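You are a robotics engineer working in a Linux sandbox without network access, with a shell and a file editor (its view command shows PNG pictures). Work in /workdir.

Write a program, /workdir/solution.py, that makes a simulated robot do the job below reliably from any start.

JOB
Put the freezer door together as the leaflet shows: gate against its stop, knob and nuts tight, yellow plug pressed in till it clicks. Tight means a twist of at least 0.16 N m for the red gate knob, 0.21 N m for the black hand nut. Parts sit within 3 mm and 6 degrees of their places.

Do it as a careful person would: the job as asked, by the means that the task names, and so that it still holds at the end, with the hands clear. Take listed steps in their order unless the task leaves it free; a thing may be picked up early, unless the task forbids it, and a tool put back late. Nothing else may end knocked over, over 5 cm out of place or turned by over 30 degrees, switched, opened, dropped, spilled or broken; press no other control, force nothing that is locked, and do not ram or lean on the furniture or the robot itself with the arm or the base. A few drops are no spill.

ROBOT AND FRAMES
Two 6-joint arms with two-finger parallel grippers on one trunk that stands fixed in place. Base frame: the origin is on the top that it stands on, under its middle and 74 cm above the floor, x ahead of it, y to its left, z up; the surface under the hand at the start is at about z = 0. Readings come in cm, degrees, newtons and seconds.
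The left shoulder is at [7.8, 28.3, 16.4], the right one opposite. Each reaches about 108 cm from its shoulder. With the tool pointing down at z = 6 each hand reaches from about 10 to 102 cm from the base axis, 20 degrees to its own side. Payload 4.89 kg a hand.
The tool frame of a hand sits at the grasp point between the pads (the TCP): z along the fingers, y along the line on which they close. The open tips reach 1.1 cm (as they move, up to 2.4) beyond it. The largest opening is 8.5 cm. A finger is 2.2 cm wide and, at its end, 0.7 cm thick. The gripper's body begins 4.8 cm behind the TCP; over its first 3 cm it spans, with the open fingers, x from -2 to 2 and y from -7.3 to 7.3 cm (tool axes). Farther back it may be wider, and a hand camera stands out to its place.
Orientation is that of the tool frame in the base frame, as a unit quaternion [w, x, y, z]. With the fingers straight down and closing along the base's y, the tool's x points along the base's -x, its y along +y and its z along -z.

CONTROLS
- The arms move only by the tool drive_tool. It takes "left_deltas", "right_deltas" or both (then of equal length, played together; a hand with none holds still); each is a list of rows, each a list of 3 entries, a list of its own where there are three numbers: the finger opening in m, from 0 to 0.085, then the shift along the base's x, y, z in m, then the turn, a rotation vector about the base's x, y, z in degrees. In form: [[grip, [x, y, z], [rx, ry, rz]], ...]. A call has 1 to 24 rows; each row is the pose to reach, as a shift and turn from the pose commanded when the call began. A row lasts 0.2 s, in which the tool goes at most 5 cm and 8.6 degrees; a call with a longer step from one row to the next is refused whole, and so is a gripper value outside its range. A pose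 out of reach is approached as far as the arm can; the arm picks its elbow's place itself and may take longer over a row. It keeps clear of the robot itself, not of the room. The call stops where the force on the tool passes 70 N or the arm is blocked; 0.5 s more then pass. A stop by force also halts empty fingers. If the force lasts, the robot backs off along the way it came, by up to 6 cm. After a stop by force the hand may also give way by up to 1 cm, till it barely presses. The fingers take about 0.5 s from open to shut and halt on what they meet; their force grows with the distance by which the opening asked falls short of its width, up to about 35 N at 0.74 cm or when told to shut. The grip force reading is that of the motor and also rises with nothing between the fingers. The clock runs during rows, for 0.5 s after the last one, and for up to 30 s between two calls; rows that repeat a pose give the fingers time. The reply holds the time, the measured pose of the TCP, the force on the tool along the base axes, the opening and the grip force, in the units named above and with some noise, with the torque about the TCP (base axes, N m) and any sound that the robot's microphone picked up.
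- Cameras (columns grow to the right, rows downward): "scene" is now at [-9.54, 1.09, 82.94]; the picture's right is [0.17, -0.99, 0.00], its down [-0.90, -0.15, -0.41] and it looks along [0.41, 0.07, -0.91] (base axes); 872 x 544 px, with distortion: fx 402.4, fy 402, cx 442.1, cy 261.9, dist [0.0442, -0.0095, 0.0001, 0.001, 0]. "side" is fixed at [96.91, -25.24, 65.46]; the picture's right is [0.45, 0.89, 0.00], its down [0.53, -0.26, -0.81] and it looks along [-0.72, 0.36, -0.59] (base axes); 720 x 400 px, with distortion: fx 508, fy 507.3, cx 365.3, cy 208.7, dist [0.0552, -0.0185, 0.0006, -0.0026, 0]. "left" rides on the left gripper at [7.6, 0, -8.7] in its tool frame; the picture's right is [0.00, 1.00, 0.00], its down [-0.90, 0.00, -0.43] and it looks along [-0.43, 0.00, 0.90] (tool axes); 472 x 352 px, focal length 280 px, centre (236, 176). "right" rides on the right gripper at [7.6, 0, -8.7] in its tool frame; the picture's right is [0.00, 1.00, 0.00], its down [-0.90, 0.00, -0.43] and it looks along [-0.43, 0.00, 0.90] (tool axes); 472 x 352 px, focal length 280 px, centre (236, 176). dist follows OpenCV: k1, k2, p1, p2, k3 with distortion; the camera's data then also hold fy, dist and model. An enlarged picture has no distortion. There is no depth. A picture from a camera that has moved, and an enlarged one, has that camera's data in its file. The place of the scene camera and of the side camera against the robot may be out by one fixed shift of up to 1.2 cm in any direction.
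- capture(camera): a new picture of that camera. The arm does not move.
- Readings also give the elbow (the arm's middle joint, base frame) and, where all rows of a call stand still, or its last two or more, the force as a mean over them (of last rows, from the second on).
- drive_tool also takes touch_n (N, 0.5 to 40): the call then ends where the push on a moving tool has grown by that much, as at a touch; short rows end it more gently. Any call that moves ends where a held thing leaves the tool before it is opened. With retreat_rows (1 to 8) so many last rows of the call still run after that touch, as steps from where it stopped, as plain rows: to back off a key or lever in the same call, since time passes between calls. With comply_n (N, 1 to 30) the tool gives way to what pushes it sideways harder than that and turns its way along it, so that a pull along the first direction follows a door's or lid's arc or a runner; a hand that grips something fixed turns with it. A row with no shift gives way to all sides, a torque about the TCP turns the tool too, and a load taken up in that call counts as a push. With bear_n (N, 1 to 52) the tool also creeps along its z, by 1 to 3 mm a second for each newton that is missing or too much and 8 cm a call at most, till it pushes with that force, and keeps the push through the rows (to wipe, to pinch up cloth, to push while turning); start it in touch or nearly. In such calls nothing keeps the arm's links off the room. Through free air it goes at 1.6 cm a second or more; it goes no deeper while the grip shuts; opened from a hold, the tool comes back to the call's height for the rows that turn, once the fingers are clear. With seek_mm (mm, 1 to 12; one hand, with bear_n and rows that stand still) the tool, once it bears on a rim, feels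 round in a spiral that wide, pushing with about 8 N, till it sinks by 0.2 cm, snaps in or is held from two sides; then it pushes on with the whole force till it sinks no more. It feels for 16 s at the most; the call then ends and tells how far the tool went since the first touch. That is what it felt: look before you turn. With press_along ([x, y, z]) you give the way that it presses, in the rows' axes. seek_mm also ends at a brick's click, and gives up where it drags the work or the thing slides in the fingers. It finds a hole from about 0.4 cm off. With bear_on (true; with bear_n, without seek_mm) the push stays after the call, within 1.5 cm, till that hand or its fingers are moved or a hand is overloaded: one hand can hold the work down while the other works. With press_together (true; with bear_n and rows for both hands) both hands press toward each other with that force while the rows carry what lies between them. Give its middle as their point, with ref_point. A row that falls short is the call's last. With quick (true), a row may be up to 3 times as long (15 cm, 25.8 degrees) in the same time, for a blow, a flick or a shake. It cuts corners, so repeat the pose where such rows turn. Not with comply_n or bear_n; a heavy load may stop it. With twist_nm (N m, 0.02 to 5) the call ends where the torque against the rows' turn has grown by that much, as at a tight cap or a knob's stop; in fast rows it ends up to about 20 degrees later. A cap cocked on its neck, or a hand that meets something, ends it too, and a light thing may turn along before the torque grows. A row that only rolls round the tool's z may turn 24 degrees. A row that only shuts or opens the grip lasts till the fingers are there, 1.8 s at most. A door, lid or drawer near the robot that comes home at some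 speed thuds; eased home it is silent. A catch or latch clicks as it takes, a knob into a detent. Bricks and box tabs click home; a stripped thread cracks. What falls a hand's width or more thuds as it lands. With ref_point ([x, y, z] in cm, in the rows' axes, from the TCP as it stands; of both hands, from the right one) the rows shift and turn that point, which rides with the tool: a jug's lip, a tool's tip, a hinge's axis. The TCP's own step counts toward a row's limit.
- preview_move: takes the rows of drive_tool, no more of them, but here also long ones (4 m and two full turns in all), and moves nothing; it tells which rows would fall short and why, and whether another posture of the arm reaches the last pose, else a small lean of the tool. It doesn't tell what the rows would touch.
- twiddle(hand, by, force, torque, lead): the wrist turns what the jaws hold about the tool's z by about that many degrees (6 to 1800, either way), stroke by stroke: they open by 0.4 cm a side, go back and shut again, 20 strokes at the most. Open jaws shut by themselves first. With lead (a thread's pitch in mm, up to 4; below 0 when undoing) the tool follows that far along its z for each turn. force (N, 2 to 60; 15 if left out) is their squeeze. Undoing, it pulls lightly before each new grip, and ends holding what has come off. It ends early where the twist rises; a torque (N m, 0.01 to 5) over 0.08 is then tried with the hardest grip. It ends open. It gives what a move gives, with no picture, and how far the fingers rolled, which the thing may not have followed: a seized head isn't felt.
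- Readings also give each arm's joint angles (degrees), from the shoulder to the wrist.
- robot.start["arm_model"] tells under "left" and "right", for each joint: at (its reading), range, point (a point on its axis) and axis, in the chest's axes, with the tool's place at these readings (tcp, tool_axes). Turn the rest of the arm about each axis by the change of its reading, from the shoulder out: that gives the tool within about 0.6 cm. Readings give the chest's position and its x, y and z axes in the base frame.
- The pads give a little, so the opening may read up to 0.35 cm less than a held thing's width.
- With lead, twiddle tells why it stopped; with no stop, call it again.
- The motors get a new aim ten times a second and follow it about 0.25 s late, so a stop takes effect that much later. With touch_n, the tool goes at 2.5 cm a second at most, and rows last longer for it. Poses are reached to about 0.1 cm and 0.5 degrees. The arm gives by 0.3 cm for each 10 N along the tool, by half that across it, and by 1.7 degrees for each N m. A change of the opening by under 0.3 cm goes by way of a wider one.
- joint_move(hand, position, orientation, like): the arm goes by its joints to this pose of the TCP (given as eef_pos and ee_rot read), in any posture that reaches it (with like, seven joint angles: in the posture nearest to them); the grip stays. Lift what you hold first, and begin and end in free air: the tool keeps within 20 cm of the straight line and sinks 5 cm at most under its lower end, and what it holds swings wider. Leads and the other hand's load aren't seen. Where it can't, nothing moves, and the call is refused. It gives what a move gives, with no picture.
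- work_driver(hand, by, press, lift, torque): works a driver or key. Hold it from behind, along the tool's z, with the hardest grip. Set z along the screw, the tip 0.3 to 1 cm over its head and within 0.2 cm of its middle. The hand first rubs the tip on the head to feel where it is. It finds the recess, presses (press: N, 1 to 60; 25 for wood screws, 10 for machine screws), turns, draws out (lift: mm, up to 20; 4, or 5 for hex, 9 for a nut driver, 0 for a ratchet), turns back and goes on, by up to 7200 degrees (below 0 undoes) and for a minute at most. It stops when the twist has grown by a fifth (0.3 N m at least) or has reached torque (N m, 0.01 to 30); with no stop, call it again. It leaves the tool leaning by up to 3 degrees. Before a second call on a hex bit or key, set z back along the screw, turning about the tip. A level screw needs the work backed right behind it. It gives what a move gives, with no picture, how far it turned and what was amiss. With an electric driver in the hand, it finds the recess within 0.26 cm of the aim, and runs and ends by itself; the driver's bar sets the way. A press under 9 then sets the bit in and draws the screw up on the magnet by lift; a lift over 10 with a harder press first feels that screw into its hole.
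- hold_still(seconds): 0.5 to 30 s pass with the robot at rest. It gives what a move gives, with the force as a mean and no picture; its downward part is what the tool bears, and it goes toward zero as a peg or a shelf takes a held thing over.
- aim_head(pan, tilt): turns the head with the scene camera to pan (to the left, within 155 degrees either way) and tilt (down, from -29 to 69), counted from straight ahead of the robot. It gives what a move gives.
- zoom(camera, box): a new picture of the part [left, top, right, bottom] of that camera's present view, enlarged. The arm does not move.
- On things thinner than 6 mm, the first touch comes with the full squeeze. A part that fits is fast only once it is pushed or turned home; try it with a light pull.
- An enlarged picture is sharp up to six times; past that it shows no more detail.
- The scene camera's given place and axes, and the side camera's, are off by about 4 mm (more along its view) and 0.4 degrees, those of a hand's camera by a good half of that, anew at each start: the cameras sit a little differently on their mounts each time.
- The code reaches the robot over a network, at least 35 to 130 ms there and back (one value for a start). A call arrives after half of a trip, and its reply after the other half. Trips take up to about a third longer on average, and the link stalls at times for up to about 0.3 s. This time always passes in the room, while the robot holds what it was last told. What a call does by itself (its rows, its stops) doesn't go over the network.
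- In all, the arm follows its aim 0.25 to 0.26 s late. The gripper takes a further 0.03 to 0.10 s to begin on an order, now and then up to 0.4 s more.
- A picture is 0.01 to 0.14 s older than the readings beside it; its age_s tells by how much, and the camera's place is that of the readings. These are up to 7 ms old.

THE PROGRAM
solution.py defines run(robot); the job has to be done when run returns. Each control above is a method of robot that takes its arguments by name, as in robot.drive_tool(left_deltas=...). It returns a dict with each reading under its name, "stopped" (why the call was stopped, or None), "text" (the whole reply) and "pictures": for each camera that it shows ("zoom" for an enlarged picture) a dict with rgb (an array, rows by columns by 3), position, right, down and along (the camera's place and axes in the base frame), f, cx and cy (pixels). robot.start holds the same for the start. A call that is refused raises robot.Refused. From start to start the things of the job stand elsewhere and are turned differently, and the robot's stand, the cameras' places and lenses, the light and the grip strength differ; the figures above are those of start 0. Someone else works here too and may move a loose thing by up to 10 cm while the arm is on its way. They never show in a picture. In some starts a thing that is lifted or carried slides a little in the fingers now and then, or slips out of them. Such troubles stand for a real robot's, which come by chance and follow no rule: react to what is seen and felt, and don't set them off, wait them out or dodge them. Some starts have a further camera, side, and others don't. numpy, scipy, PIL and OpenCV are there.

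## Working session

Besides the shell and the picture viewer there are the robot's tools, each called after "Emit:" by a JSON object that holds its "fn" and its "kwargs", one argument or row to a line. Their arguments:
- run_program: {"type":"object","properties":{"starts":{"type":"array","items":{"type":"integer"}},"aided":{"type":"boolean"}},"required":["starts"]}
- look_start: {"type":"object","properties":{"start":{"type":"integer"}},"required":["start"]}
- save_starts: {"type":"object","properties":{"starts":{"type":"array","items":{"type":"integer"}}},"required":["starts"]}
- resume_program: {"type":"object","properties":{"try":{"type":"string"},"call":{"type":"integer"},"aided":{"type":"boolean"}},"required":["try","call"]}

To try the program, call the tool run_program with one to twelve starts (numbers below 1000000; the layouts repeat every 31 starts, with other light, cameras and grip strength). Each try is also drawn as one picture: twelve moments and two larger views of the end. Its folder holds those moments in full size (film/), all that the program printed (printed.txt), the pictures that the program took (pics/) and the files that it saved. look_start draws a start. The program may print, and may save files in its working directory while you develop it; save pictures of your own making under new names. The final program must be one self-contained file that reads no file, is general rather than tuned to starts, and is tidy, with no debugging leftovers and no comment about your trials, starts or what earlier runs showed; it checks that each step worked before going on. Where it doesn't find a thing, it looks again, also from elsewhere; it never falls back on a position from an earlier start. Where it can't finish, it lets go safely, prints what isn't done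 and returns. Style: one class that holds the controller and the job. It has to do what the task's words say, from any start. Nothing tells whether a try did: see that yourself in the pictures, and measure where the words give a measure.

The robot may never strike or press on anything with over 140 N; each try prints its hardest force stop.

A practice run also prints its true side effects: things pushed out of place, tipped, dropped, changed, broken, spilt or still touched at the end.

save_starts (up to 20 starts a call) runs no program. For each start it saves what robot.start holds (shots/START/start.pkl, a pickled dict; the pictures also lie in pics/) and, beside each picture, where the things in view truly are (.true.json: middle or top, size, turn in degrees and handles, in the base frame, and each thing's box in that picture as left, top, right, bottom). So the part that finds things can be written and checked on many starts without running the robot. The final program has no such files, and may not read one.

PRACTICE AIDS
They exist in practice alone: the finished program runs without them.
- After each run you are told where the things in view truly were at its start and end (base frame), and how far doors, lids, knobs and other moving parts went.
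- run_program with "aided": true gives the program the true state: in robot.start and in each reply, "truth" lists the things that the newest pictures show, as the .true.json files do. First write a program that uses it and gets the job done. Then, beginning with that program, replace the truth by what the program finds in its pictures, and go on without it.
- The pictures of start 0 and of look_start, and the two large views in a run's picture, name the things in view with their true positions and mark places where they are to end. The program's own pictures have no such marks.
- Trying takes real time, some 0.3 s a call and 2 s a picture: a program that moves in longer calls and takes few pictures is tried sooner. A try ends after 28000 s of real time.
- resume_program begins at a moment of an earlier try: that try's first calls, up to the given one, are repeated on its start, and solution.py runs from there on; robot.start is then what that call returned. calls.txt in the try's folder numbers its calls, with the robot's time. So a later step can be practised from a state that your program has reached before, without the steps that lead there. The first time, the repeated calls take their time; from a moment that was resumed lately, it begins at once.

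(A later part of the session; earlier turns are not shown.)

```bash
cd /workdir && ls && wc -l src/*.py && cat src/00_head.py src/04_arms.py src/05_shapes.py src/06_parts.py
```

```text
base.py
cal1.npy
cal1.pkl
cal1.py
cal2.py
dev.py
exp.py
feas.py
fit.py
geo1.py
geo2.py
ghost.py
kin.py
lib.py
mk.sh
mont.py
old
pics
py
runs
scenes.pkl
shots
show.sh
solution.py
src
start0
sub.py
t_hand.py
t_leaf.py
t_scene.py
t_shapes.py
t_wall.py
truth.py
vis.py
walls.pkl
   98 src/00_head.py
   92 src/04_arms.py
  123 src/05_shapes.py
   65 src/06_parts.py
  289 src/07_pictures.py
  125 src/10_motion.py
   88 src/20_plan.py
   76 src/25_grasp.py
   56 src/30_look.py
   99 src/35_find.py
  121 src/40_handle.py
   70 src/50_finish.py
   54 src/60_job.py
 1356 total
"""Assembles the freezer door as its leaflet shows. Lengths are in cm, angles in degrees, poses are 4 x 4."""
from itertools import islice, product
from types import SimpleNamespace as Record

import cv2
import numpy as np
from numpy.lib.stride_tricks import sliding_window_view
from numpy.linalg import inv, norm
from scipy.ndimage import gaussian_filter1d
from scipy.spatial.transform import Rotation

HANDS = ("left", "right")
OTHER = {"left": "right", "right": "left"}
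SIDE = {"left": 1.0, "right": -1.0}
UP = np.array([0.0, 0.0, 1.0])

# The arms: base axis, shoulder height, link lengths, and the wrist's offsets.
BASE_X, BASE_Y, SHOULDER_Z = 6.0, 42.0, 16.4
UPPER_ARM, FOREARM, WRIST_OUT, WRIST_ASIDE, TOOL_LENGTH = 42.5, 39.2, 10.0, 13.4, 24.2
TOOL_DOWN = np.diag([-1.0, 1.0, -1.0])
MAX_ROLL = 155.0

# How far to either side the robot's own stand reaches, the room to leave toward a wall at the bench's end, and the
# height above which the fingers travel.
OWN_ROOM, WALL_ROOM, FREE_HEIGHT = 52.0, 4.5, 9.5

# How far the fingers open to let go of a part.
RELEASE = 0.8

# A hand camera's nominal pose (right, down, along, place) in the tool frame.
HAND_CAMERA = np.array([[0.0, -0.9026, -0.4305, 7.6], [1.0, 0.0, 0.0, 0.0], [0.0, -0.4305, 0.9026, -8.7], [0, 0, 0, 1]])

# The leaflet's board.
LEAFLET_HALF_WIDTH, LEAFLET_LENGTH, LEAFLET_SLOPE = 21.0, 30.0, 62.0


# ---------------------------------------------------------------------- poses

def spin(vector):
    return Rotation.from_rotvec(vector, degrees=True).as_matrix()


def rotvec(matrix):
    return Rotation.from_matrix(matrix).as_rotvec(degrees=True)


def about_z(angle):
    return spin(np.multiply.outer(angle, UP))


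def wrap(angle, period=360.0):
    return (angle + period / 2) % period - period / 2


def unit(vector):
    return vector / np.maximum(norm(vector, axis=-1, keepdims=True), 1e-12)


def frame(position=(0.0, 0.0, 0.0), axes=np.eye(3)):
    pose = np.zeros(np.broadcast_shapes(np.shape(position)[:-1], np.shape(axes)[:-2]) + (4, 4))
    pose[..., :3, :3], pose[..., :3, 3], pose[..., 3, 3] = axes, position, 1.0
    return pose


def place(pose, points):
    return points @ pose[:3, :3].T + pose[:3, 3]


def raised(pose, height):
    return frame(np.multiply.outer(height, UP)) @ pose


def distance(first, second):
    return norm((first - second)[:3, 3])


def angle_between(first, second):
    return norm(rotvec(first[:3, :3] @ second[:3, :3].T))


def yaw_of(pose):
    """The turn about the vertical, by the y axis, which stays level in a tool that leans."""
    return np.degrees(np.arctan2(-pose[0, 1], pose[1, 1]))


def tilt_of(pose):
    return np.degrees(np.arccos(np.clip(pose[2, 2], -1.0, 1.0)))


def tool_axes(yaw, lean=0.0):
    """The tool pointing down, its camera looking toward yaw; lean swings the fingers that way too."""
    return about_z(yaw) @ spin([0.0, -lean, 0.0]) @ TOOL_DOWN


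def tip_reach(opening):
    """How far the fingertips reach beyond the TCP."""
    return 2.4 - 1.3 * (opening / 8.5) ** 2.5

# ---------------------------------------------------------------------- arms

def postures_of(hand, poses):
    """Tool poses as rows of (heading, wrist reach, wrist height, roll, lean x, lean y) about the arm's base."""
    wrist = poses[:, :3, 3] - TOOL_LENGTH * poses[:, :3, 2] - [BASE_X, BASE_Y * SIDE[hand], 0.0]
    radius = np.maximum(norm(wrist[:, :2], axis=1), WRIST_ASIDE + 1e-6)
    heading = np.degrees(np.arctan2(wrist[:, 1], wrist[:, 0]) + SIDE[hand] * np.arcsin(WRIST_ASIDE / radius))
    local = about_z(-heading) @ poses[:, :3, :3]
    normal = np.cross(-UP, local[:, :, 2])
    lean = unit(normal) * np.degrees(np.arctan2(norm(normal, axis=1), -local[:, 2, 2]))[:, None]
    upright = spin(-lean) @ local
    roll = np.degrees(np.arctan2(-upright[:, 1, 0], -upright[:, 0, 0]))
    return np.c_[heading, np.sqrt(radius ** 2 - WRIST_ASIDE ** 2), wrist[:, 2], roll, lean[:, :2]]


def tool_poses(hand, postures):
    heading = about_z(postures[:, 0])
    axes = heading @ spin(np.c_[postures[:, 4:6], np.zeros(len(postures))]) @ about_z(postures[:, 3]) @ TOOL_DOWN
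    wrist = (postures[:, 1:2] * heading[:, :, 0] - WRIST_ASIDE * SIDE[hand] * heading[:, :, 1]
             + postures[:, 2:3] * UP + [BASE_X, BASE_Y * SIDE[hand], 0.0])
    return frame(wrist + TOOL_LENGTH * axes[:, :, 2], axes)


def between(hand, first, last):
    """The postures from first to last, in steps that one row of a move can take."""
    poses = tool_poses(hand, first + np.linspace(0, 1, 9)[:, None] * (last - first))
    way = norm(np.diff(poses[:, :3, 3], axis=0), axis=1).max()
    turn = norm(rotvec(poses[1:, :3, :3] @ poses[:-1, :3, :3].transpose(0, 2, 1)), axis=1).max()
    count = int(np.ceil(max(8 * way / 4.4, 8 * turn / 7.8, abs(last[0] - first[0]) / 7.0, 1.0)))
    return first + np.linspace(0, 1, count + 1)[1:, None] * (last - first)


def chain(start, end, radius, count):
    centres = start[:, None] + np.linspace(0, 1, count)[:, None] * (end - start)[:, None]
    return np.concatenate([centres, np.full(centres.shape[:2] + (1,), radius)], 2).astype(np.float32)


def arm_spheres(hand, postures, opening=5.0, overhang=(0.0, 0.0)):
    """Spheres (x, y, z, r) that cover the arm, by section, and which of the postures are in reach."""
    x, y, z, tcp = np.moveaxis(tool_poses(hand, postures)[:, :3], 2, 0)
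    heading = about_z(postures[:, 0])
    ahead, aside = heading[:, :, 0], SIDE[hand] * heading[:, :, 1]
    foot = np.tile([BASE_X, BASE_Y * SIDE[hand], 0.0], (len(postures), 1))
    shoulder = foot + SHOULDER_Z * UP
    wrist3 = tcp - TOOL_LENGTH * z
    out = unit(SIDE[hand] * np.cross(z, aside))
    wrist2 = wrist3 - WRIST_OUT * out
    wrist1 = wrist2 + 12.7 * aside
    forward, rise = ((wrist1 - shoulder) * ahead).sum(1), wrist1[:, 2] - SHOULDER_Z
    span = np.hypot(forward, rise)
    bend = (UPPER_ARM ** 2 + span ** 2 - FOREARM ** 2) / (2 * UPPER_ARM * span)
    pitch = np.arctan2(rise, forward) + np.arccos(np.clip(bend, -1, 1))
    elbow = shoulder + UPPER_ARM * (np.cos(pitch)[:, None] * ahead + np.sin(pitch)[:, None] * UP)
    reachable = ((span > 13.0) & (span < 81.0) & (postures[:, 1] > 8.0) & (np.abs(postures[:, 3]) <= MAX_ROLL)
                 & (np.abs(postures[:, 0]) < 165.0))
    tip, half = tcp + tip_reach(opening) * z, opening / 2
    sections = {
        "trunk": [chain(foot, foot, 7.5, 1), chain(foot + 6 * UP, shoulder + 2 * UP, 6.0, 4),
                  chain(shoulder - 5 * aside, shoulder - 15.8 * aside, 6.0, 3),
                  chain(shoulder - 13.8 * aside, elbow - 13.8 * aside, 5.1, 11)],
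        "forearm": [chain(elbow - 14.7 * aside, elbow - 2.7 * aside, 5.6, 4), chain(elbow - 0.7 * aside, wrist1, 4.0, 11)],
        "wrist": [chain(wrist1 + 2 * aside, wrist2, 4.1, 5), chain(wrist2 - out, wrist3 + out, 4.1, 4)],
        "hand": [chain(wrist3 - 2 * z, tcp - 8.5 * z, 4.1, 6), chain(tcp - 4.5 * x - 11 * z, tcp - 4.5 * x - 8 * z, 1.8, 2),
                 chain(tcp + 7.6 * x - 9.3 * z, tcp + 4.5 * x - 12 * z, 2.0, 2),
                 *both(lambda s: chain(tcp + s * (5.2 + 0.1 * opening) * y - 9.5 * z,
                                       tip + s * (half + 1.7) * y - 5.6 * z, 1.6, 3))],
        "fingers": both(lambda s: chain(tip + s * (half + 0.5) * y - 3.5 * z, tip + s * (half + 0.3) * y - 1.1 * z, 1.1, 3)),
        "load": [chain(tip + overhang[0] * x, tip + overhang[1] * x, 1.0, 4)],
    }
    return {name: np.concatenate(parts, 1) for name, parts in sections.items()}, reachable


def joined(sections, names=("trunk", "forearm", "wrist", "hand", "fingers", "load")):
    return np.concatenate([sections[name] for name in names], 1)


def mast_spheres(pan):
    """Spheres that cover the head, its mast and the bracket that pans with it."""
    ahead = about_z(pan)[:, 0]
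    spheres = [np.r_[2.5 * UP, 5.4], np.r_[-9.0 * ahead + 83.0 * UP, 8.0]]
    spheres += [np.r_[along * ahead + 10.5 * UP, 2.7] for along in np.linspace(-11.0, 5.0, 6)]
    spheres += [np.r_[-12.0 * t * ahead + (10.0 + 68.0 * t) * UP, 2.2] for t in np.linspace(0.05, 1.0, 18)]
    return np.array([spheres], np.float32)


def gap(first, second):
    """The least gap, for each posture, between two sets of spheres."""
    one, two = first[..., :3], second[..., :3]
    square = (one * one).sum(2)[:, :, None] + (two * two).sum(2)[:, None] - 2 * one @ two.transpose(0, 2, 1)
    return (np.sqrt(np.maximum(square, 0.0)) - first[:, :, None, 3] - second[:, None, :, 3]).min((1, 2))



# ---------------------------------------------------------------------- shapes

def solid(rings, spacing=0.25):
    """The faces of a body given as a closed loop of rings, and points along their edges."""
    onward = np.roll(rings, -1, 0)
    corners = np.stack([rings, np.roll(rings, -1, 1), np.roll(onward, -1, 1), onward], 2)
    normals = unit(np.cross(corners[:, :, 2] - corners[:, :, 0], corners[:, :, 3] - corners[:, :, 1]))
    starts = np.concatenate([rings, rings]).reshape(-1, 3)
    spans = np.concatenate([corners[:, :, 1], onward]).reshape(-1, 3) - starts
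    sides = np.concatenate([np.stack([normals, np.roll(normals, 1, axis)], 2) for axis in (0, 1)]).reshape(-1, 2, 3)
    counts = np.ceil(norm(spans, axis=1) / spacing - 0.2).astype(int)
    edge = np.repeat(np.arange(len(counts)), counts)
    share = (np.arange(len(edge)) - np.repeat(np.cumsum(counts) - counts, counts) + 0.5) / counts[edge]
    broad = norm(np.cross(corners[:, :, 2] - corners[:, :, 0], corners[:, :, 3] - corners[:, :, 1]), axis=2) > 0.01
    return starts[edge] + share[:, None] * spans[edge], unit(spans[edge]), sides[edge], corners[broad], normals[broad]


def turned(profile, at=(0.0, 0.0), count=24, lobes=0.0, spacing=0.25):
    """A body of revolution, from its (radius, height) profile; lobes flutes what lies beyond a radius of 1.2."""
    radius, height = np.array(profile, float).T[:, :, None]
    angle = np.arange(count) * 2 * np.pi / count
    radius = np.maximum(radius, 0.001) - lobes * (radius > 1.2) * np.cos(6 * angle)
    return solid(np.stack([at[0] + radius * np.cos(angle), at[1] + radius * np.sin(angle), height + 0 * angle], 2), spacing)


def pin(x, y, radius, bottom, top, count=16):
    return turned([(0, bottom), (radius, bottom), (radius, top), (0, top)], (x, y), count)


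def block(x0, x1, y0, y1, bottom, top, corner=0.0, slope=0.0, spacing=0.25):
    """A box, with rounded upright corners or with a top that falls along y."""
    angle = np.radians(np.arange(4)[:, None] * 90.0 + (np.linspace(0, 90, 5) if corner else [0.0]))
    x = (np.array([x1 - corner, x0 + corner, x0 + corner, x1 - corner])[:, None] + corner * np.cos(angle)).ravel()
    y = (np.array([y1 - corner, y1 - corner, y0 + corner, y0 + corner])[:, None] + corner * np.sin(angle)).ravel()
    lower, upper = np.c_[x, y, bottom + 0 * x], np.c_[x, y, top - slope * (y - y0)]
    inner = [ring.mean(0) + 0.001 * (ring - ring.mean(0)) for ring in (lower, upper)]
    return solid(np.array([inner[0], lower, upper, inner[1]]), spacing)


def shape(*solids, pose=np.eye(4)):
    """Joins solids. cloud holds all of their points, points only those that can show as an edge."""
    points, tangents, sides, corners, normals = (np.concatenate(part) @ pose[:3, :3].T for part in zip(*solids))
    points, corners = points + pose[:3, 3], corners + pose[:3, 3]
    evenness = (sides[:, 0] * sides[:, 1]).sum(1)
    bent, sharp = evenness < 0.9995, evenness < 0.6
    middle = (points.min(0) + points.max(0)) / 2
    return Record(cloud=points, points=points[bent], tangents=tangents[bent], sides=sides[bent], sharp=sharp[bent],
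                  skin=points[~sharp], skin_normals=sides[~sharp, 0], corners=corners, normals=normals,
                  middle=middle, radius=norm(points - middle, axis=1).max())


def both(make):
    return [make(side) for side in (1.0, -1.0)]


def strip(side, inner, outer, *rest, **options):
    return block(*sorted([side * inner, side * outer]), *rest, **options)


# The plate's frame has its origin on the bench under the disc's middle; the lugs point along -x, the filler along +y.
STUD_X, PORT_Y, FILLER_Y, PIN_X, PIN_Y, GATE_Y, KNOB_Y = 5.3, -4.8, 8.2, 3.5, -9.8, -3.5, 3.2
PLATE_TOP = 1.7

SHAPES = {
    "plate": shape(turned([(0, 1.69), (12.0, 1.69), (12.0, 1.7), (0, 1.7)], count=120, spacing=0.7),
                   pin(0, PORT_Y, 2.72, 1.69, 1.75, 32), pin(0, FILLER_Y, 1.82, 1.69, 1.75, 32),
                   *both(lambda s: block(-14.31, -11.6, 4.5 * s - 1.1, 4.5 * s + 1.1, 1.65, 1.66, corner=0.7)),
                   *both(lambda s: pin(-13.2, 4.5 * s, 0.35, 1.69, 1.75, 10)),
                   *both(lambda s: strip(s, 2.97, 3.56, -8.0, 3.0, 3.12, 3.13, spacing=1.0)),
                   *both(lambda s: strip(s, 1.52, 2.97, -1.2, 3.0, 2.55, 2.56, spacing=0.7)),
                   block(-1.2, 1.2, -8.4, -8.1, 3.09, 3.1, spacing=0.7),
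                   *both(lambda s: pin(STUD_X * s, PORT_Y, 0.38, 3.2, 8.0, 10)),
                   *both(lambda s: pin(PIN_X * s, PIN_Y, 0.29, 3.04, 3.05, 8))),
    "leaflet": shape(block(0.0, LEAFLET_LENGTH, -LEAFLET_HALF_WIDTH, LEAFLET_HALF_WIDTH, -0.01, 0.0, spacing=1.0),
                     pose=frame(axes=spin([0.0, -LEAFLET_SLOPE, 0.0]))),
    "seal": shape(turned([(2.03, 0), (2.63, 0), (2.63, 1.57), (2.03, 1.57)], count=36)),
    "gate": shape(block(-2.9, 2.9, -4.6, 4.6, 0.0, 0.57, corner=0.35), block(-1.6, 1.6, 2.1, 4.3, 0.5, 2.58),
                  pin(0, KNOB_Y, 0.28, 2.5, 3.6, 12)),
    "knob": shape(turned([(0.3, 0), (1.05, 0), (1.46, 0.9), (1.46, 1.95), (1.07, 2.75), (0.8, 2.9), (0, 2.9), (0, 1), (0.3, 1)])),
    "bar": shape(block(-6.58, 6.58, -1.09, 1.09, 0.0, 1.2, corner=0.8), *both(lambda s: pin(STUD_X * s, 0, 0.476, -0.05, 1.25))),
    "spring": shape(turned([(0.49, 0), (0.71, 0), (0.71, 1.95), (0.49, 1.95)], count=20)),
    "nut": shape(turned([(0.435, 0), (0.75, 0), (0.75, 0.6), (1.525, 0.6), (1.525, 1.72), (0.435, 1.78)], count=36, lobes=0.08)),
    "chute": shape(block(-4.41, 4.41, -0.9, 0.9, 0.0, 0.59, corner=0.6), block(-2.4, 2.4, -0.9, -0.6, 0.5, 4.97),
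                   *both(lambda s: strip(s, 2.1, 2.4, -0.6, 0.9, 0.5, 4.9, slope=0.73)),
                   *both(lambda s: pin(PIN_X * s, 0, 0.36, -0.05, 0.64, 12))),
    "neck": shape(turned([(1.5, 0), (1.75, 0), (1.75, 0.63), (2.14, 0.63), (2.14, 4.83), (1.92, 4.83), (1.92, 1.0), (1.5, 0.9)],
                         count=36)),
    "plug": shape(turned([(0, 0), (1.6, 0), (1.85, 0.7), (2.4, 0.7), (2.4, 1.07), (0.9, 1.07), (0.9, 2.62), (0, 2.65)], count=36)),
}


def hand_boxes(opening):
    """Boxes (low and high corner, tool frame) over the hand's +y half: pad, backing, knuckle, palm, wrist, camera."""
    tip, half = tip_reach(opening), opening / 2
    return np.array([[[-1.1, half, tip - 3.8], [1.1, half + 0.7, tip]],
                     [[-1.1, half, tip - 4.4], [1.1, half + 1.4, tip - 0.7]],
                     [[-1.8, half + 0.1, tip - 6.5], [1.8, half + 3.1, tip - 4.2]],
                     [[-2.0, 0.0, -8.5], [2.0, 6.2 + 0.13 * opening, -4.8]],
                     [[-6.3, 0.0, -24.0], [4.1, 6.5, -7.5]],
                     [[2.0, 0.0, -14.0], [9.6, 2.2, -7.3]]])


def hand_gap(tool, opening, points):
    """The least distance from these points to the hand."""
    local = place(inv(tool), points)
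    local = np.c_[local[:, 0], np.abs(local[:, 1]), local[:, 2]][norm(local, axis=1) < 16.0]
    boxes = hand_boxes(opening)[:, :, None]
    beyond = np.maximum(boxes[:, 0] - local, local - boxes[:, 1])
    return (norm(np.maximum(beyond, 0.0), axis=2) + np.minimum(beyond.max(2), 0.0)).min(initial=9.0)


def outline(body, eye):
    """Which of a shape's edge points show as edges from the eye, both in the shape's frame."""
    facing = np.einsum("ijk,ik->ij", body.sides, eye - body.points) > 0
    edges = np.flatnonzero((facing[:, 0] != facing[:, 1]) | (body.sharp & facing[:, 0]))
    front = (body.normals * (eye - body.corners[:, 0])).sum(1) > 0
    rays, normals = body.corners[front] - eye, body.normals[front]
    sight = body.points[edges] - eye
    covered = (sight @ np.cross(rays, np.roll(rays, -1, 1)).transpose(1, 2, 0) < 0).all(0)
    behind = sight @ normals.T - (rays[:, 0] * normals).sum(1) < -0.03
    return edges[~(covered & behind).any(1)]


# ---------------------------------------------------------------------- parts

def holds(spots, yaws, width, tip, room=1.4):
    """Ways to grip an upright part: about which points, at which yaws, across what width, and the fingertips' height."""
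    return [Record(spot=np.array(spot, float), yaw=yaw, width=width, opening=width + room, tip=tip)
            for spot, yaw in product(spots, yaws)]


def hold_pose(hold, lean=0.0):
    """The tool's pose in the part's frame."""
    axes, slant = tool_axes(hold.yaw, lean), np.radians(lean)
    height = hold.tip + tip_reach(hold.width) * np.cos(slant) + 1.1 * abs(np.sin(slant))
    return frame(hold.spot - axes[:, 2] * (height - hold.spot[2]) / np.cos(slant), axes)


# The doubt about a pose, as three shifts and three turns: of a thing that stands level, of one between the fingers
# (along the tool's axes), and of a hand's camera on its mount.
LEVEL = (2.0, 2.0, 0.0, 0.0, 0.0, 8.0)
IN_FINGERS = (0.3, 0.02, 0.3, 0.3, 8.0, 0.3)
MOUNT_DOUBT = (0.4, 0.4, 0.4, 0.5, 0.5, 0.5)

LEANS = (0.0, 20.0, -20.0, 35.0, -35.0, 45.0, -45.0)
SEARCH_ORDER = ("seal", "plug", "knob", "nut", "neck", "gate", "bar", "chute", "spring")

AROUND = np.arange(0.0, 360.0, 30.0)

# period: the turn after which a part looks the same (0 if round); turns: those that it may be seated with;
# holds: the grips that it is seated with; shifts: further grips, good only for moving it on the bench.
PARTS = {
    "plate": Record(colour="plain", period=360.0),
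    "seal": Record(colour="red", period=0.0, turns=AROUND, shifts=holds([(0, 0, 1.0)], AROUND, 5.26, 0.4),
                   holds=[hold for yaw in AROUND
                          for hold in holds([about_z(yaw) @ [0, 2.18, 1.4]], [yaw, yaw + 180], 0.9, 0.92)]),
    "gate": Record(colour="plain", period=360.0, turns=[0.0], holds=holds([(0, KNOB_Y, 1.8)], [90, 270], 3.2, 0.85),
                   shifts=holds([(0, KNOB_Y, 1.8)], [0, 180], 2.2, 0.85) + holds([(0, -2.5, 0.4)], [90, 270], 5.8, 0.15)),
    "knob": Record(colour="red", period=0.0, turns=AROUND, holds=holds([(0, 0, 1.45)], AROUND, 2.9, 0.45), shifts=[]),
    "bar": Record(colour="plain", period=180.0, turns=[0.0, 180.0], holds=holds([(0, 0, 0.9)], [0, 180], 2.2, 0.6),
                  shifts=holds([(-3.5, 0, 0.8), (3.5, 0, 0.8)], [0, 180], 2.2, 0.25)),
    "spring": Record(colour="plain", period=0.0, turns=AROUND, holds=holds([(0, 0, 1.2)], AROUND, 1.44, 0.45), shifts=[]),
    "nut": Record(colour="plain", period=60.0, turns=AROUND, holds=holds([(0, 0, 1.2)], AROUND, 3.15, 0.45), shifts=[]),
    "chute": Record(colour="plain", period=360.0, turns=[0.0], holds=holds([(0, -0.75, 3.6)], [0, 180], 0.3, 2.2),
                    shifts=holds([(0, -0.3, 3.2)], [90, 270], 4.8, 1.9)),
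    "neck": Record(colour="plain", period=0.0, turns=AROUND, holds=holds([(0, 0, 3.0)], AROUND, 4.26, 1.6), shifts=[]),
    "plug": Record(colour="yellow", period=0.0, turns=AROUND, holds=holds([(0, 0, 2.0)], AROUND, 1.78, 1.3), shifts=[]),
}


def step(name, kind, seat, entry, release, short=0.0, twist=0.0):
    """seat: where the part's bottom ends in the plate's frame; entry and release: its heights at first touch and when let go."""
    return Record(name=name, kind=kind, seat=frame(seat), entry=entry, release=release, short=short, twist=twist)


STEPS = [step("seal", "seal", (0, PORT_Y, 1.0), 1.7, 1.0),
         step("gate", "gate", (0, GATE_Y, 2.6), 3.13, 2.6, short=0.3),
         step("knob", "knob", (0, GATE_Y + KNOB_Y, 5.2), 6.2, 5.82, twist=0.16),
         step("bar", "bar", (0, PORT_Y, 3.24), 8.0, 3.6),
         step("first spring", "spring", (STUD_X, PORT_Y, 4.43), 8.0, 4.43),
         step("second spring", "spring", (-STUD_X, PORT_Y, 4.43), 8.0, 4.43),
         step("first nut", "nut", (STUD_X, PORT_Y, 6.4), 8.0, 7.17, twist=0.21),
         step("second nut", "nut", (-STUD_X, PORT_Y, 6.4), 8.0, 7.17, twist=0.21),
         step("chute", "chute", (0, PIN_Y, 1.7), 3.1, 1.7),
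         step("neck", "neck", (0, FILLER_Y, 1.05), 1.7, 1.05),
         step("plug", "plug", (0, FILLER_Y, 5.21), 5.88, 5.21)]
```

```bash
cd /workdir && cat src/07_pictures.py src/10_motion.py
```

```text
# ---------------------------------------------------------------------- pictures

def new_picture(rgb, pose, f, centre):
    """blocked marks the pixels that show the robot, something that is known already, or nothing."""
    return Record(rgb=rgb, pose=pose, f=f, centre=centre, blocked=np.zeros(rgb.shape[:2], np.uint8))


def camera_pose(shot):
    return frame(shot["position"], np.array([shot["right"], shot["down"], shot["along"]]).T)


def project(picture, points):
    seen = place(inv(picture.pose), points)
    return picture.centre + picture.f * seen[..., :2] / np.maximum(seen[..., 2:], 1.0)


def ground(picture, pixels, height):
    """Where the rays through these pixels meet a level plane."""
    rays = np.c_[(pixels - picture.centre) / picture.f, np.ones(len(pixels))] @ picture.pose[:3, :3].T
    eye = picture.pose[:3, 3]
    return eye + rays * (height - eye[2]) / np.minimum(rays[:, 2:], -1e-3)


def sample(image, pixels, outside=0):
    pixels = np.clip(pixels, -9.0, 9000.0).astype(np.float32)
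    return cv2.remap(image, pixels[..., 0], pixels[..., 1], cv2.INTER_LINEAR, borderValue=outside)


def cover(picture, points):
    """Marks the hull of these points as blocked."""
    points = points[place(inv(picture.pose), points)[:, 2] > 1.5]
    if len(points) > 2:
        hull = cv2.convexHull(np.clip(project(picture, points), -20000, 20000).round().astype(np.int32))
        cv2.fillConvexPoly(picture.blocked, hull, 255)


def cover_spheres(picture, spheres):
    ball = unit(np.array([way for way in product((-1.0, 0.0, 1.0), repeat=3) if any(way)]))
    for sphere in spheres:
        if norm(sphere[:3] - picture.pose[:3, 3]) > 2.0 * sphere[3] + 4.0:
            cover(picture, sphere[:3] + 1.15 * sphere[3] * ball)


def without(picture, things, margin=0.15):
    """A copy of the picture in which these things are blocked."""
    picture = Record(**{**vars(picture), "blocked": picture.blocked.copy()})
    for thing in things:
        body = SHAPES[thing.kind]
        cover(picture, place(thing.pose, body.cloud + margin * unit(body.cloud - body.middle)))
    return picture


def tone(rgb):
    return np.log(rgb.astype(np.float32) + 10.0)


def mat_tone(picture):
    """The colour of the mat, which is the bluest thing in view."""
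    tones = tone(picture.rgb[::6, ::6][picture.blocked[::6, ::6] == 0])
    warmth = tones[:, 0] - tones[:, 2]
    return np.median(tones[warmth <= np.percentile(warmth, 20)], 0)


def ramp(value, low, high):
    return np.clip((value - low) / (high - low), 0.0, 1.0)


def colours(rgb, mat):
    """How much each pixel looks like the mat, or like a red, a yellow or a plain part."""
    red, green, blue = np.moveaxis(tone(rgb) - mat, -1, 0)
    maps = {"red": ramp(red - green, 0.6, 0.9), "yellow": ramp(green - blue, 0.6, 0.9), "mat": ramp(red - blue, 0.32, 0.14)}
    maps["plain"] = (1.0 - maps["mat"]) * (1.0 - np.maximum(maps["red"], maps["yellow"]))
    return maps


def crop(picture, middle, radius, half):
    """What lies within a radius of a point, as a square picture that reaches half so many pixels from its middle."""
    seen = place(inv(picture.pose), middle)
    span = int(np.clip(2 * radius * picture.f * norm(seen) / max(seen[2], 1.0) ** 2, 8, 1500))
    corner, scale = np.round(project(picture, middle) - span / 2), 2 * half / span
    rgb, blocked = (cv2.resize(cv2.warpAffine(image, np.c_[np.eye(2), -corner], (span, span), borderValue=outside),
                               (2 * half, 2 * half), interpolation=cv2.INTER_AREA if scale < 1 else cv2.INTER_LINEAR)
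                    for image, outside in ((picture.rgb, 0), (picture.blocked, 255)))
    return Record(rgb=rgb, blocked=blocked, pose=picture.pose, f=picture.f * scale,
                  centre=(picture.centre - corner + 0.5) * scale - 0.5)


def evidence(picture, mat, colour):
    """Maps of how well each pixel fits an edge in eight directions, a part's colour, and the mat."""
    tones = cv2.GaussianBlur(tone(picture.rgb), (0, 0), 0.6)
    dx, dy = cv2.Sobel(tones, -1, 1, 0, scale=0.125), cv2.Sobel(tones, -1, 0, 1, scale=0.125)
    total = (dx * dx + dy * dy).sum(2) + 0.03 ** 2
    maps = [(((dx * np.cos(angle) + dy * np.sin(angle)) ** 2).sum(2) / total) ** 3 for angle in np.arange(8) * np.pi / 8]
    shades = colours(picture.rgb, mat)
    unseen = np.array([0.35] * 8 + [0.5, 0.7])[:, None, None]
    return np.where(picture.blocked > 0, unseen, maps + [shades[colour], shades["mat"]]).astype(np.float32)


def edge_pixels(picture, body, pose):
    """A shape's visible edge points, their pixels, and the edges' normals in the picture."""
    index = outline(body, place(inv(pose), picture.pose[:3, 3]))
    pixels = project(picture, place(pose, body.points[index]))
    along = unit(project(picture, place(pose, body.points[index] + 0.01 * body.tangents[index])) - pixels)
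    return body.points[index], pixels, along[:, ::-1] * [1.0, -1.0]


def template(picture, body, pose):
    """Where a shape puts edges, colour and bare mat in a picture, each as rows of (map, y, x).

    Only faces that look upward count for colour, since upright steel mirrors the mat.
    """
    _, pixels, normals = edge_pixels(picture, body, pose)
    direction = np.round(np.arctan2(normals[:, 1], normals[:, 0]) * 8 / np.pi) % 8
    corners, facing = place(pose, body.corners), body.normals @ pose[:3, :3].T
    front = np.flatnonzero(((corners[:, 0] - picture.pose[:3, 3]) * facing).sum(1) < 0)
    front = front[np.argsort(corners[front, :, 2].max(1) + corners[front, :, 2].mean(1))]
    label = np.zeros(picture.blocked.shape, np.uint8)
    for face, upward in zip((project(picture, corners[front]) * 16).astype(np.int32), (facing[front, 2] > 0.4).tolist()):
        cv2.fillConvexPoly(label, face, 1 + upward, shift=4)
    away = cv2.distanceTransform((label == 0).astype(np.uint8), cv2.DIST_L2, 3)
    groups = [np.c_[direction, np.clip(pixels[:, ::-1].round(), 0, len(label) - 1)].astype(int),
              np.insert(np.argwhere(label == (2 if (label == 2).any() else label.max())), 0, 8, 1),
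              np.insert(np.argwhere((away > 1.5) & (away < 5.0)), 0, 9, 1)]
    return [group[np.linspace(0, len(group) - 1, min(len(group), 150)).astype(int)] for group in groups]


def match(picture, mat, kind, poses, reach, detail=22, on_mat=True):
    """Tries a part in these poses, each moved by up to reach over the bench. Gives the best score and pose."""
    body = SHAPES[kind]
    middle, step = place(poses[0], body.middle), body.radius / detail
    slack = int(np.ceil(reach / step))
    view = crop(picture, middle, 1.25 * body.radius + slack * step, int(1.25 * detail) + slack)
    maps = np.pad(evidence(view, mat, PARTS[kind].colour), ((0, 0), (slack, slack), (slack, slack)), "edge")
    windows = sliding_window_view(maps, (2 * slack + 1, 2 * slack + 1), (1, 2))
    best = Record(kind=kind, score=0.0, pose=poses[0])
    for pose in poses:
        groups = template(view, body, pose)
        if all(len(group) for group in groups):
            edges, inside, around = (windows[tuple(group.T)].mean(0) for group in groups)
            scores = edges * np.sqrt(inside) * (around if on_mat else 1.0)
            if scores.max() > best.score:
                offset = np.array(np.unravel_index(scores.argmax(), scores.shape))[::-1] - slack
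                moved = ground(view, (project(view, middle) + offset)[None], middle[2])[0] - middle
                best = Record(kind=kind, score=float(scores.max()), pose=frame(moved) @ pose)
    return best


def nearest_edges(picture, pixels, normals, reach):
    """For each pixel, the offset along its normal to a clear edge within reach, and whether there is one."""
    offsets = np.linspace(-1.0, 1.0, 41) * (reach + 2.0)
    grid = (pixels[:, None, None] + offsets[:, None, None] * normals[:, None, None]
            + np.linspace(-2.0, 2.0, 3)[:, None] * (normals[:, ::-1] * [1.0, -1.0])[:, None, None]).reshape(len(pixels), -1, 2)
    profile = np.sqrt(sample(picture.rgb, grid).astype(np.float32) + 20.0).reshape(len(pixels), -1, 3, 3).mean(2)
    pitch = offsets[1] - offsets[0]
    slope = gaussian_filter1d(profile, max(0.8, reach / 8) / pitch, 1, order=1, mode="nearest") / pitch
    strength = np.abs(slope[..., 0] - slope[..., 2]) + 0.5 * norm(slope, axis=2)
    peaks = (strength[:, 1:-1] >= strength[:, :-2]) & (strength[:, 1:-1] >= strength[:, 2:])
    best = (peaks * np.sqrt(strength[:, 1:-1]) * np.exp(-0.7 * (offsets[1:-1] / reach) ** 2)).argmax(1) + 1
    before, top, after = (strength[np.arange(len(best)), best + shift] for shift in (-1, 0, 1))
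    found = offsets[best] + pitch * np.clip((before - after) / (2 * (before - 2 * top + after) - 1e-9), -1.0, 1.0)
    free = sample(picture.blocked, grid[:, 1::6], 255).max(1) == 0
    return found, free & (top * max(0.8, reach / 8) > 0.08) & (np.abs(found) < reach), free


def nudge(change):
    return frame(change[:3], spin(change[3:]))


def fit(pictures, kind, pose, freedom, reaches=(0.5, 0.25, 0.12, 0.07), mount_freedom=np.zeros(6)):
    """Fits a shape's edges to the pictures.

    freedom is the doubt about its pose (three shifts, three turns) along the base's axes, and mount_freedom that about
    the camera's. Gives the pose, the camera's correction, and the shares of the edges that are in view and that agree.
    """
    body, doubt, change = SHAPES[kind], np.r_[freedom, mount_freedom], np.zeros(12)
    pivot, fitted = frame(place(pose, body.middle)), pose
    for reach in np.repeat(reaches, 2):
        slopes, errors, visible = [], [], []
        for picture in pictures:
            picture = Record(**{**vars(picture), "pose": picture.pose @ nudge(change[6:])})
            points, pixels, normals = edge_pixels(picture, body, fitted)
            seen = place(inv(picture.pose) @ fitted, points)
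            scale = picture.f / norm(place(inv(picture.pose), pivot[:3, 3]))
            offsets, good, free = nearest_edges(picture, pixels, normals, max(reach * scale, 1.8))
            pull = np.c_[normals, -(normals * seen[:, :2]).sum(1) / seen[:, 2]] * picture.f / seen[:, 2:] / scale
            outer, arm = pull @ picture.pose[:3, :3].T, place(fitted, points) - pivot[:3, 3]
            slopes.append(np.c_[outer, np.radians(np.cross(arm, outer)), -pull, -np.radians(np.cross(seen, pull))][good] * doubt)
            errors.append(offsets[good] / scale)
            visible.append(free)
        slopes, errors, visible = np.vstack(slopes), np.concatenate(errors), np.concatenate(visible)
        spread, step = max(0.45 * reach, 0.8 / scale), np.zeros(12)
        for _ in range(4):
            weights = 0.3 / (spread ** 2 + (errors - slopes @ step) ** 2) ** 2 * spread ** 2
            step = np.linalg.solve((slopes.T * weights) @ slopes + np.eye(12),
                                   (slopes.T * weights) @ errors - change / np.maximum(doubt, 1e-9))
        change = change + step * doubt
        fitted = pivot @ nudge(change[:6]) @ inv(pivot) @ pose
    agree = (np.abs(errors - slopes @ step) < max(0.05, 1.0 / scale)).sum() / max(visible.sum(), 1)
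    return Record(kind=kind, pose=fitted, mount=nudge(change[6:]), seen=visible.mean(), agree=agree)


def turned_about(pose, kind, angles):
    """A part's pose, turned by each angle about the vertical through its middle."""
    middle = place(pose, SHAPES[kind].middle)
    return frame(middle, about_z(np.asarray(angles, float))) @ frame(-middle) @ pose


def like(pose, kind, other):
    """Of the poses in which a part looks the same, the one that is turned most like another."""
    turn, period = yaw_of(other) - yaw_of(pose), PARTS[kind].period
    return turned_about(pose, kind, turn - wrap(turn, period) if period else turn)


def cell_size(kind):
    return np.clip(1.2 * SHAPES[kind].radius, 3.0, 10.0)


def seeds(picture, mat, kind, low, high):
    """Places on the bench, between two corners, where there is enough of a part's colour for it to be there."""
    body, thin = SHAPES[kind], max(int(picture.f / picture.pose[2, 3] / 6), 1)
    shade = colours(picture.rgb[::thin, ::thin], mat)[PARTS[kind].colour] * (picture.blocked[::thin, ::thin] == 0)
    points = ground(picture, np.argwhere(shade > 0.5)[:, ::-1] * thin, body.middle[2])
    points = points[((points[:, :2] > low) & (points[:, :2] < high)).all(1)]
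    size = cell_size(kind)
    _, cell, counts = np.unique(np.floor(points[:, :2] / size), axis=0, return_inverse=True, return_counts=True)
    middles = np.stack([np.bincount(cell.ravel(), along) / counts for along in points.T], 1)
    areas = counts * (thin * norm(middles - picture.pose[:3, 3], axis=1) / picture.f) ** 2
    return middles[areas > 0.05 * body.radius ** 2]


def settle(picture, mat, kind, pose):
    """A part's pose on the bench, refined from a near one, and its score."""
    body = SHAPES[kind]
    pixel = norm(place(pose, body.middle) - picture.pose[:3, 3]) / picture.f
    reaches = np.maximum(np.sqrt(body.radius) * np.array([0.2, 0.1, 0.05]), 1.5 * pixel)
    pose = fit([picture], kind, pose, LEVEL, reaches).pose
    return Record(kind=kind, pose=pose, score=match(picture, mat, kind, [pose], 0.0, 36).score)


def candidates(picture, kind, low, high):
    """The likeliest poses of an upright part on the bench between two corners, the best first."""
    mat, body, period, found = mat_tone(picture), SHAPES[kind], PARTS[kind].period, []
    turns = np.arange(0.0, max(period, 1.0), 15.0)
    rough = [match(picture, mat, kind, turned_about(frame(middle - body.middle), kind, turns), 0.7 * cell_size(kind) + 1.0, 14)
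             for middle in seeds(picture, mat, kind, low, high)]
    for guess in sorted(rough, key=lambda guess: -guess.score):
        middle = place(guess.pose, body.middle)
        if len(found) < 4 and all(norm(place(other.pose, body.middle) - middle) > 0.6 * body.radius for other in found):
            turns = np.arange(0.0, max(period, 1.0), 6.0)
            pose = match(picture, mat, kind, turned_about(guess.pose, kind, turns), 0.25 * body.radius, 26).pose
            found.append(settle(picture, mat, kind, pose))
    return sorted(found, key=lambda guess: -guess.score)


def mat_lookup(picture):
    """A function that tells for points in space how much the picture shows mat there, or NaN if it can't be seen."""
    shown = np.pad(np.where(picture.blocked > 0, np.nan, colours(picture.rgb, mat_tone(picture))["mat"]), 1, constant_values=np.nan)
    return lambda points: shown[tuple(np.moveaxis(
        np.clip(project(picture, points)[..., ::-1] + 1.5, 0, np.array(shown.shape) - 1).astype(int), -1, 0))]


def find_leaflet(pictures):
    """The pose of the leaflet, which faces the robot: the mat ends along its foot and the lower parts of its sides."""
    lookups, best = [mat_lookup(picture) for picture in pictures], np.array([20.0, 0.0, 0.0])
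    rim = [(0.0, y, -1.0, 0.0) for y in np.linspace(-18.0, 18.0, 8)]
    rim += [(x, side * LEAFLET_HALF_WIDTH, 0.0, side) for side, x in product((1.0, -1.0), np.linspace(3.0, 12.0, 6))]
    rim, outward = np.moveaxis(np.array(rim).reshape(-1, 2, 2) @ spin([0.0, -LEAFLET_SLOPE, 0.0])[:, :2].T, 1, 0)
    for counts, pitch in (((17, 17, 22), 3.0), ((5, 5, 5), 1.0), ((5, 5, 5), 0.4)):
        grid = best + np.array(list(product(*(range(-count, count + 1) for count in counts)))) * pitch * [1.0, 1.0, 2.7]
        grid = grid[np.abs(wrap(grid[:, 2] - np.degrees(np.arctan2(grid[:, 1], grid[:, 0])))) < 75.0]
        scores = 0.0
        for on_mat in lookups:
            outer, inner, deep = (on_mat((rim + way * outward) @ about_z(-grid[:, 2]) + grid[:, None] * [1, 1, 0])
                                  for way in (1.2 * pitch, -1.2 * pitch, -10.0))
            scores = scores + (np.nan_to_num(outer - inner) - np.nan_to_num(deep)).mean(1)
        best = grid[scores.argmax()]
    return frame(best * [1, 1, 0], about_z(best[2]))


def bench_ends(picture):
    """How far the bench reaches to the right and to the left."""
    x, y = np.meshgrid(np.arange(10.0, 50.0), np.arange(OWN_ROOM - 4.0, 90.0), indexing="ij")
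    on_mat, ends = mat_lookup(picture), []
    for side in (-1.0, 1.0):
        shown = on_mat(np.stack([x, side * y, 0.0 * x], 2))
        bench = (shown > 0.5).sum(0) > np.maximum((shown < 0.5).sum(0), 3)
        ends.append(side * max(y[0, np.argmin(np.r_[bench[:-1], False])], OWN_ROOM))
    return np.array(ends)

class DoorAssembler:
    """The controller for both arms, and the job. A step that goes wrong raises RuntimeError and is tried again."""

    def __init__(self, robot):
        self.robot = robot
        self.state = robot.start
        self.opening = {hand: 8.5 for hand in HANDS}
        self.mounts = {hand: HAND_CAMERA for hand in HANDS}
        self.scene_shift = np.eye(4)
        self.ends = np.array([-OWN_ROOM, OWN_ROOM])
        self.leaflet = None
        self.plate = None
        self.loose = []
        self.fitted = []
        self.load = None
        self.mistaken = []
        self.heard = ""

    def trace(self, *things):
        pass

    # ------------------------------------------------------------------ readings and moves

    def call(self, control, **arguments):
        try:
            reply = getattr(self.robot, control)(**arguments)
        except self.robot.Refused as refusal:
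            raise RuntimeError(f"{control} was refused: {refusal}") from refusal
        if "left_eef_pos" in reply:
            self.state = reply
            self.heard += reply["text"].partition("heard")[2].partition("\n")[0]
        return reply

    def pose(self, hand):
        w, x, y, z = self.state[hand + "_ee_rot"]
        return frame(self.state[hand + "_eef_pos"], Rotation.from_quat([x, y, z, w]).as_matrix())

    def width(self, hand):
        return self.state[hand + "_gripper_width"]

    def force(self, hand):
        return np.array(self.state[hand + "_force"])

    def rows(self, hand, poses):
        here, rows, last = self.pose(hand), [], np.zeros(3)
        for pose in poses:
            turn = rotvec(pose[:3, :3] @ here[:3, :3].T)
            if norm(turn - last) > 180.0:
                turn = turn - 360.0 * unit(turn)
            rows.append([self.opening[hand] / 100, ((pose - here)[:3, 3] / 100).tolist(), turn.tolist()])
            last = turn
        return rows

    def follow(self, hand, poses, hold=0, **options):
        """Drives through the poses, and tells why the tool stopped early if it did."""
        for first in range(0, len(poses), 20):
            rows = self.rows(hand, poses[first:first + 20])
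            if first + 20 >= len(poses):
                rows += rows[-1:] * hold
            stopped = self.call("drive_tool", **{hand + "_deltas": rows}, **options)["stopped"]
            if stopped:
                return stopped
        return None

    def move(self, hand, pose, stride=4.0, hold=0, **options):
        """Moves the tool in a straight line."""
        here = self.pose(hand)
        way, turn = (pose - here)[:3, 3], rotvec(pose[:3, :3] @ here[:3, :3].T)
        count = int(np.ceil(max(norm(way) / stride, norm(turn) / 7.5, 1.0)))
        share = np.linspace(0, 1, count + 1)[1:, None]
        return self.follow(hand, frame(here[:3, 3] + share * way, spin(share * turn) @ here[:3, :3]), hold, **options)

    def shift(self, hand, offset, **options):
        return self.move(hand, frame(offset) @ self.pose(hand), **options)

    def stay(self, hand, rows=3, **options):
        row = [self.opening[hand] / 100, [0.0, 0.0, 0.0], [0.0, 0.0, 0.0]]
        return self.call("drive_tool", **{hand + "_deltas": [row] * rows}, **options)

    def grip(self, hand, opening):
        self.opening[hand] = float(np.clip(opening, 0.0, 8.5))
        self.stay(hand, 2)

    def in_reach(self, hand, poses):
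        """Asks the robot whether it can take the tool through these poses."""
        keep = np.unique(np.linspace(len(poses) - 1, 0, min(len(poses), 20)).round().astype(int))
        try:
            reply = self.call("preview_move", **{hand + "_deltas": self.rows(hand, poses[keep])})
        except RuntimeError:
            return False
        return "fall short" not in reply["text"]

    def present(self, hand):
        return postures_of(hand, self.pose(hand)[None])[0]

    def drive(self, hand, postures):
        """Takes the arm through free air to the first of these postures to which there is a way."""
        for posture in postures:
            for route in islice(self.routes(hand, self.present(hand), posture), 6):
                poses = tool_poses(hand, route)
                if self.in_reach(hand, poses):
                    if self.follow(hand, poses, hold=1):
                        raise RuntimeError(f"the {hand} arm was stopped on its way")
                    return
        raise RuntimeError(f"the {hand} arm has no clear way")

    def park(self, hand):
        """Stands an arm upright, out of the way."""
        rests = self.rests(hand)
        rests = rests[self.clearance(hand, rests, self.present(OTHER[hand])) > 0.0]
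        if len(rests) and np.abs(rests[0] - self.present(hand)).max() > 3.0:
            self.drive(hand, rests[:4])

    def travel(self, hand, pose, onward=(), opening=None):
        """Takes the tool to a pose, after the other arm has made way for it and for the poses that are to follow."""
        postures = postures_of(hand, np.array([pose, *onward]))
        rests = self.making_way(hand, postures)
        if not len(rests):
            raise RuntimeError(f"the {hand} arm has no room there")
        if np.abs(rests[0] - self.present(OTHER[hand])).max() > 0.1:
            self.drive(OTHER[hand], rests[:4])
        if opening is not None:
            self.opening[hand] = opening
        self.drive(hand, postures[:1])
```

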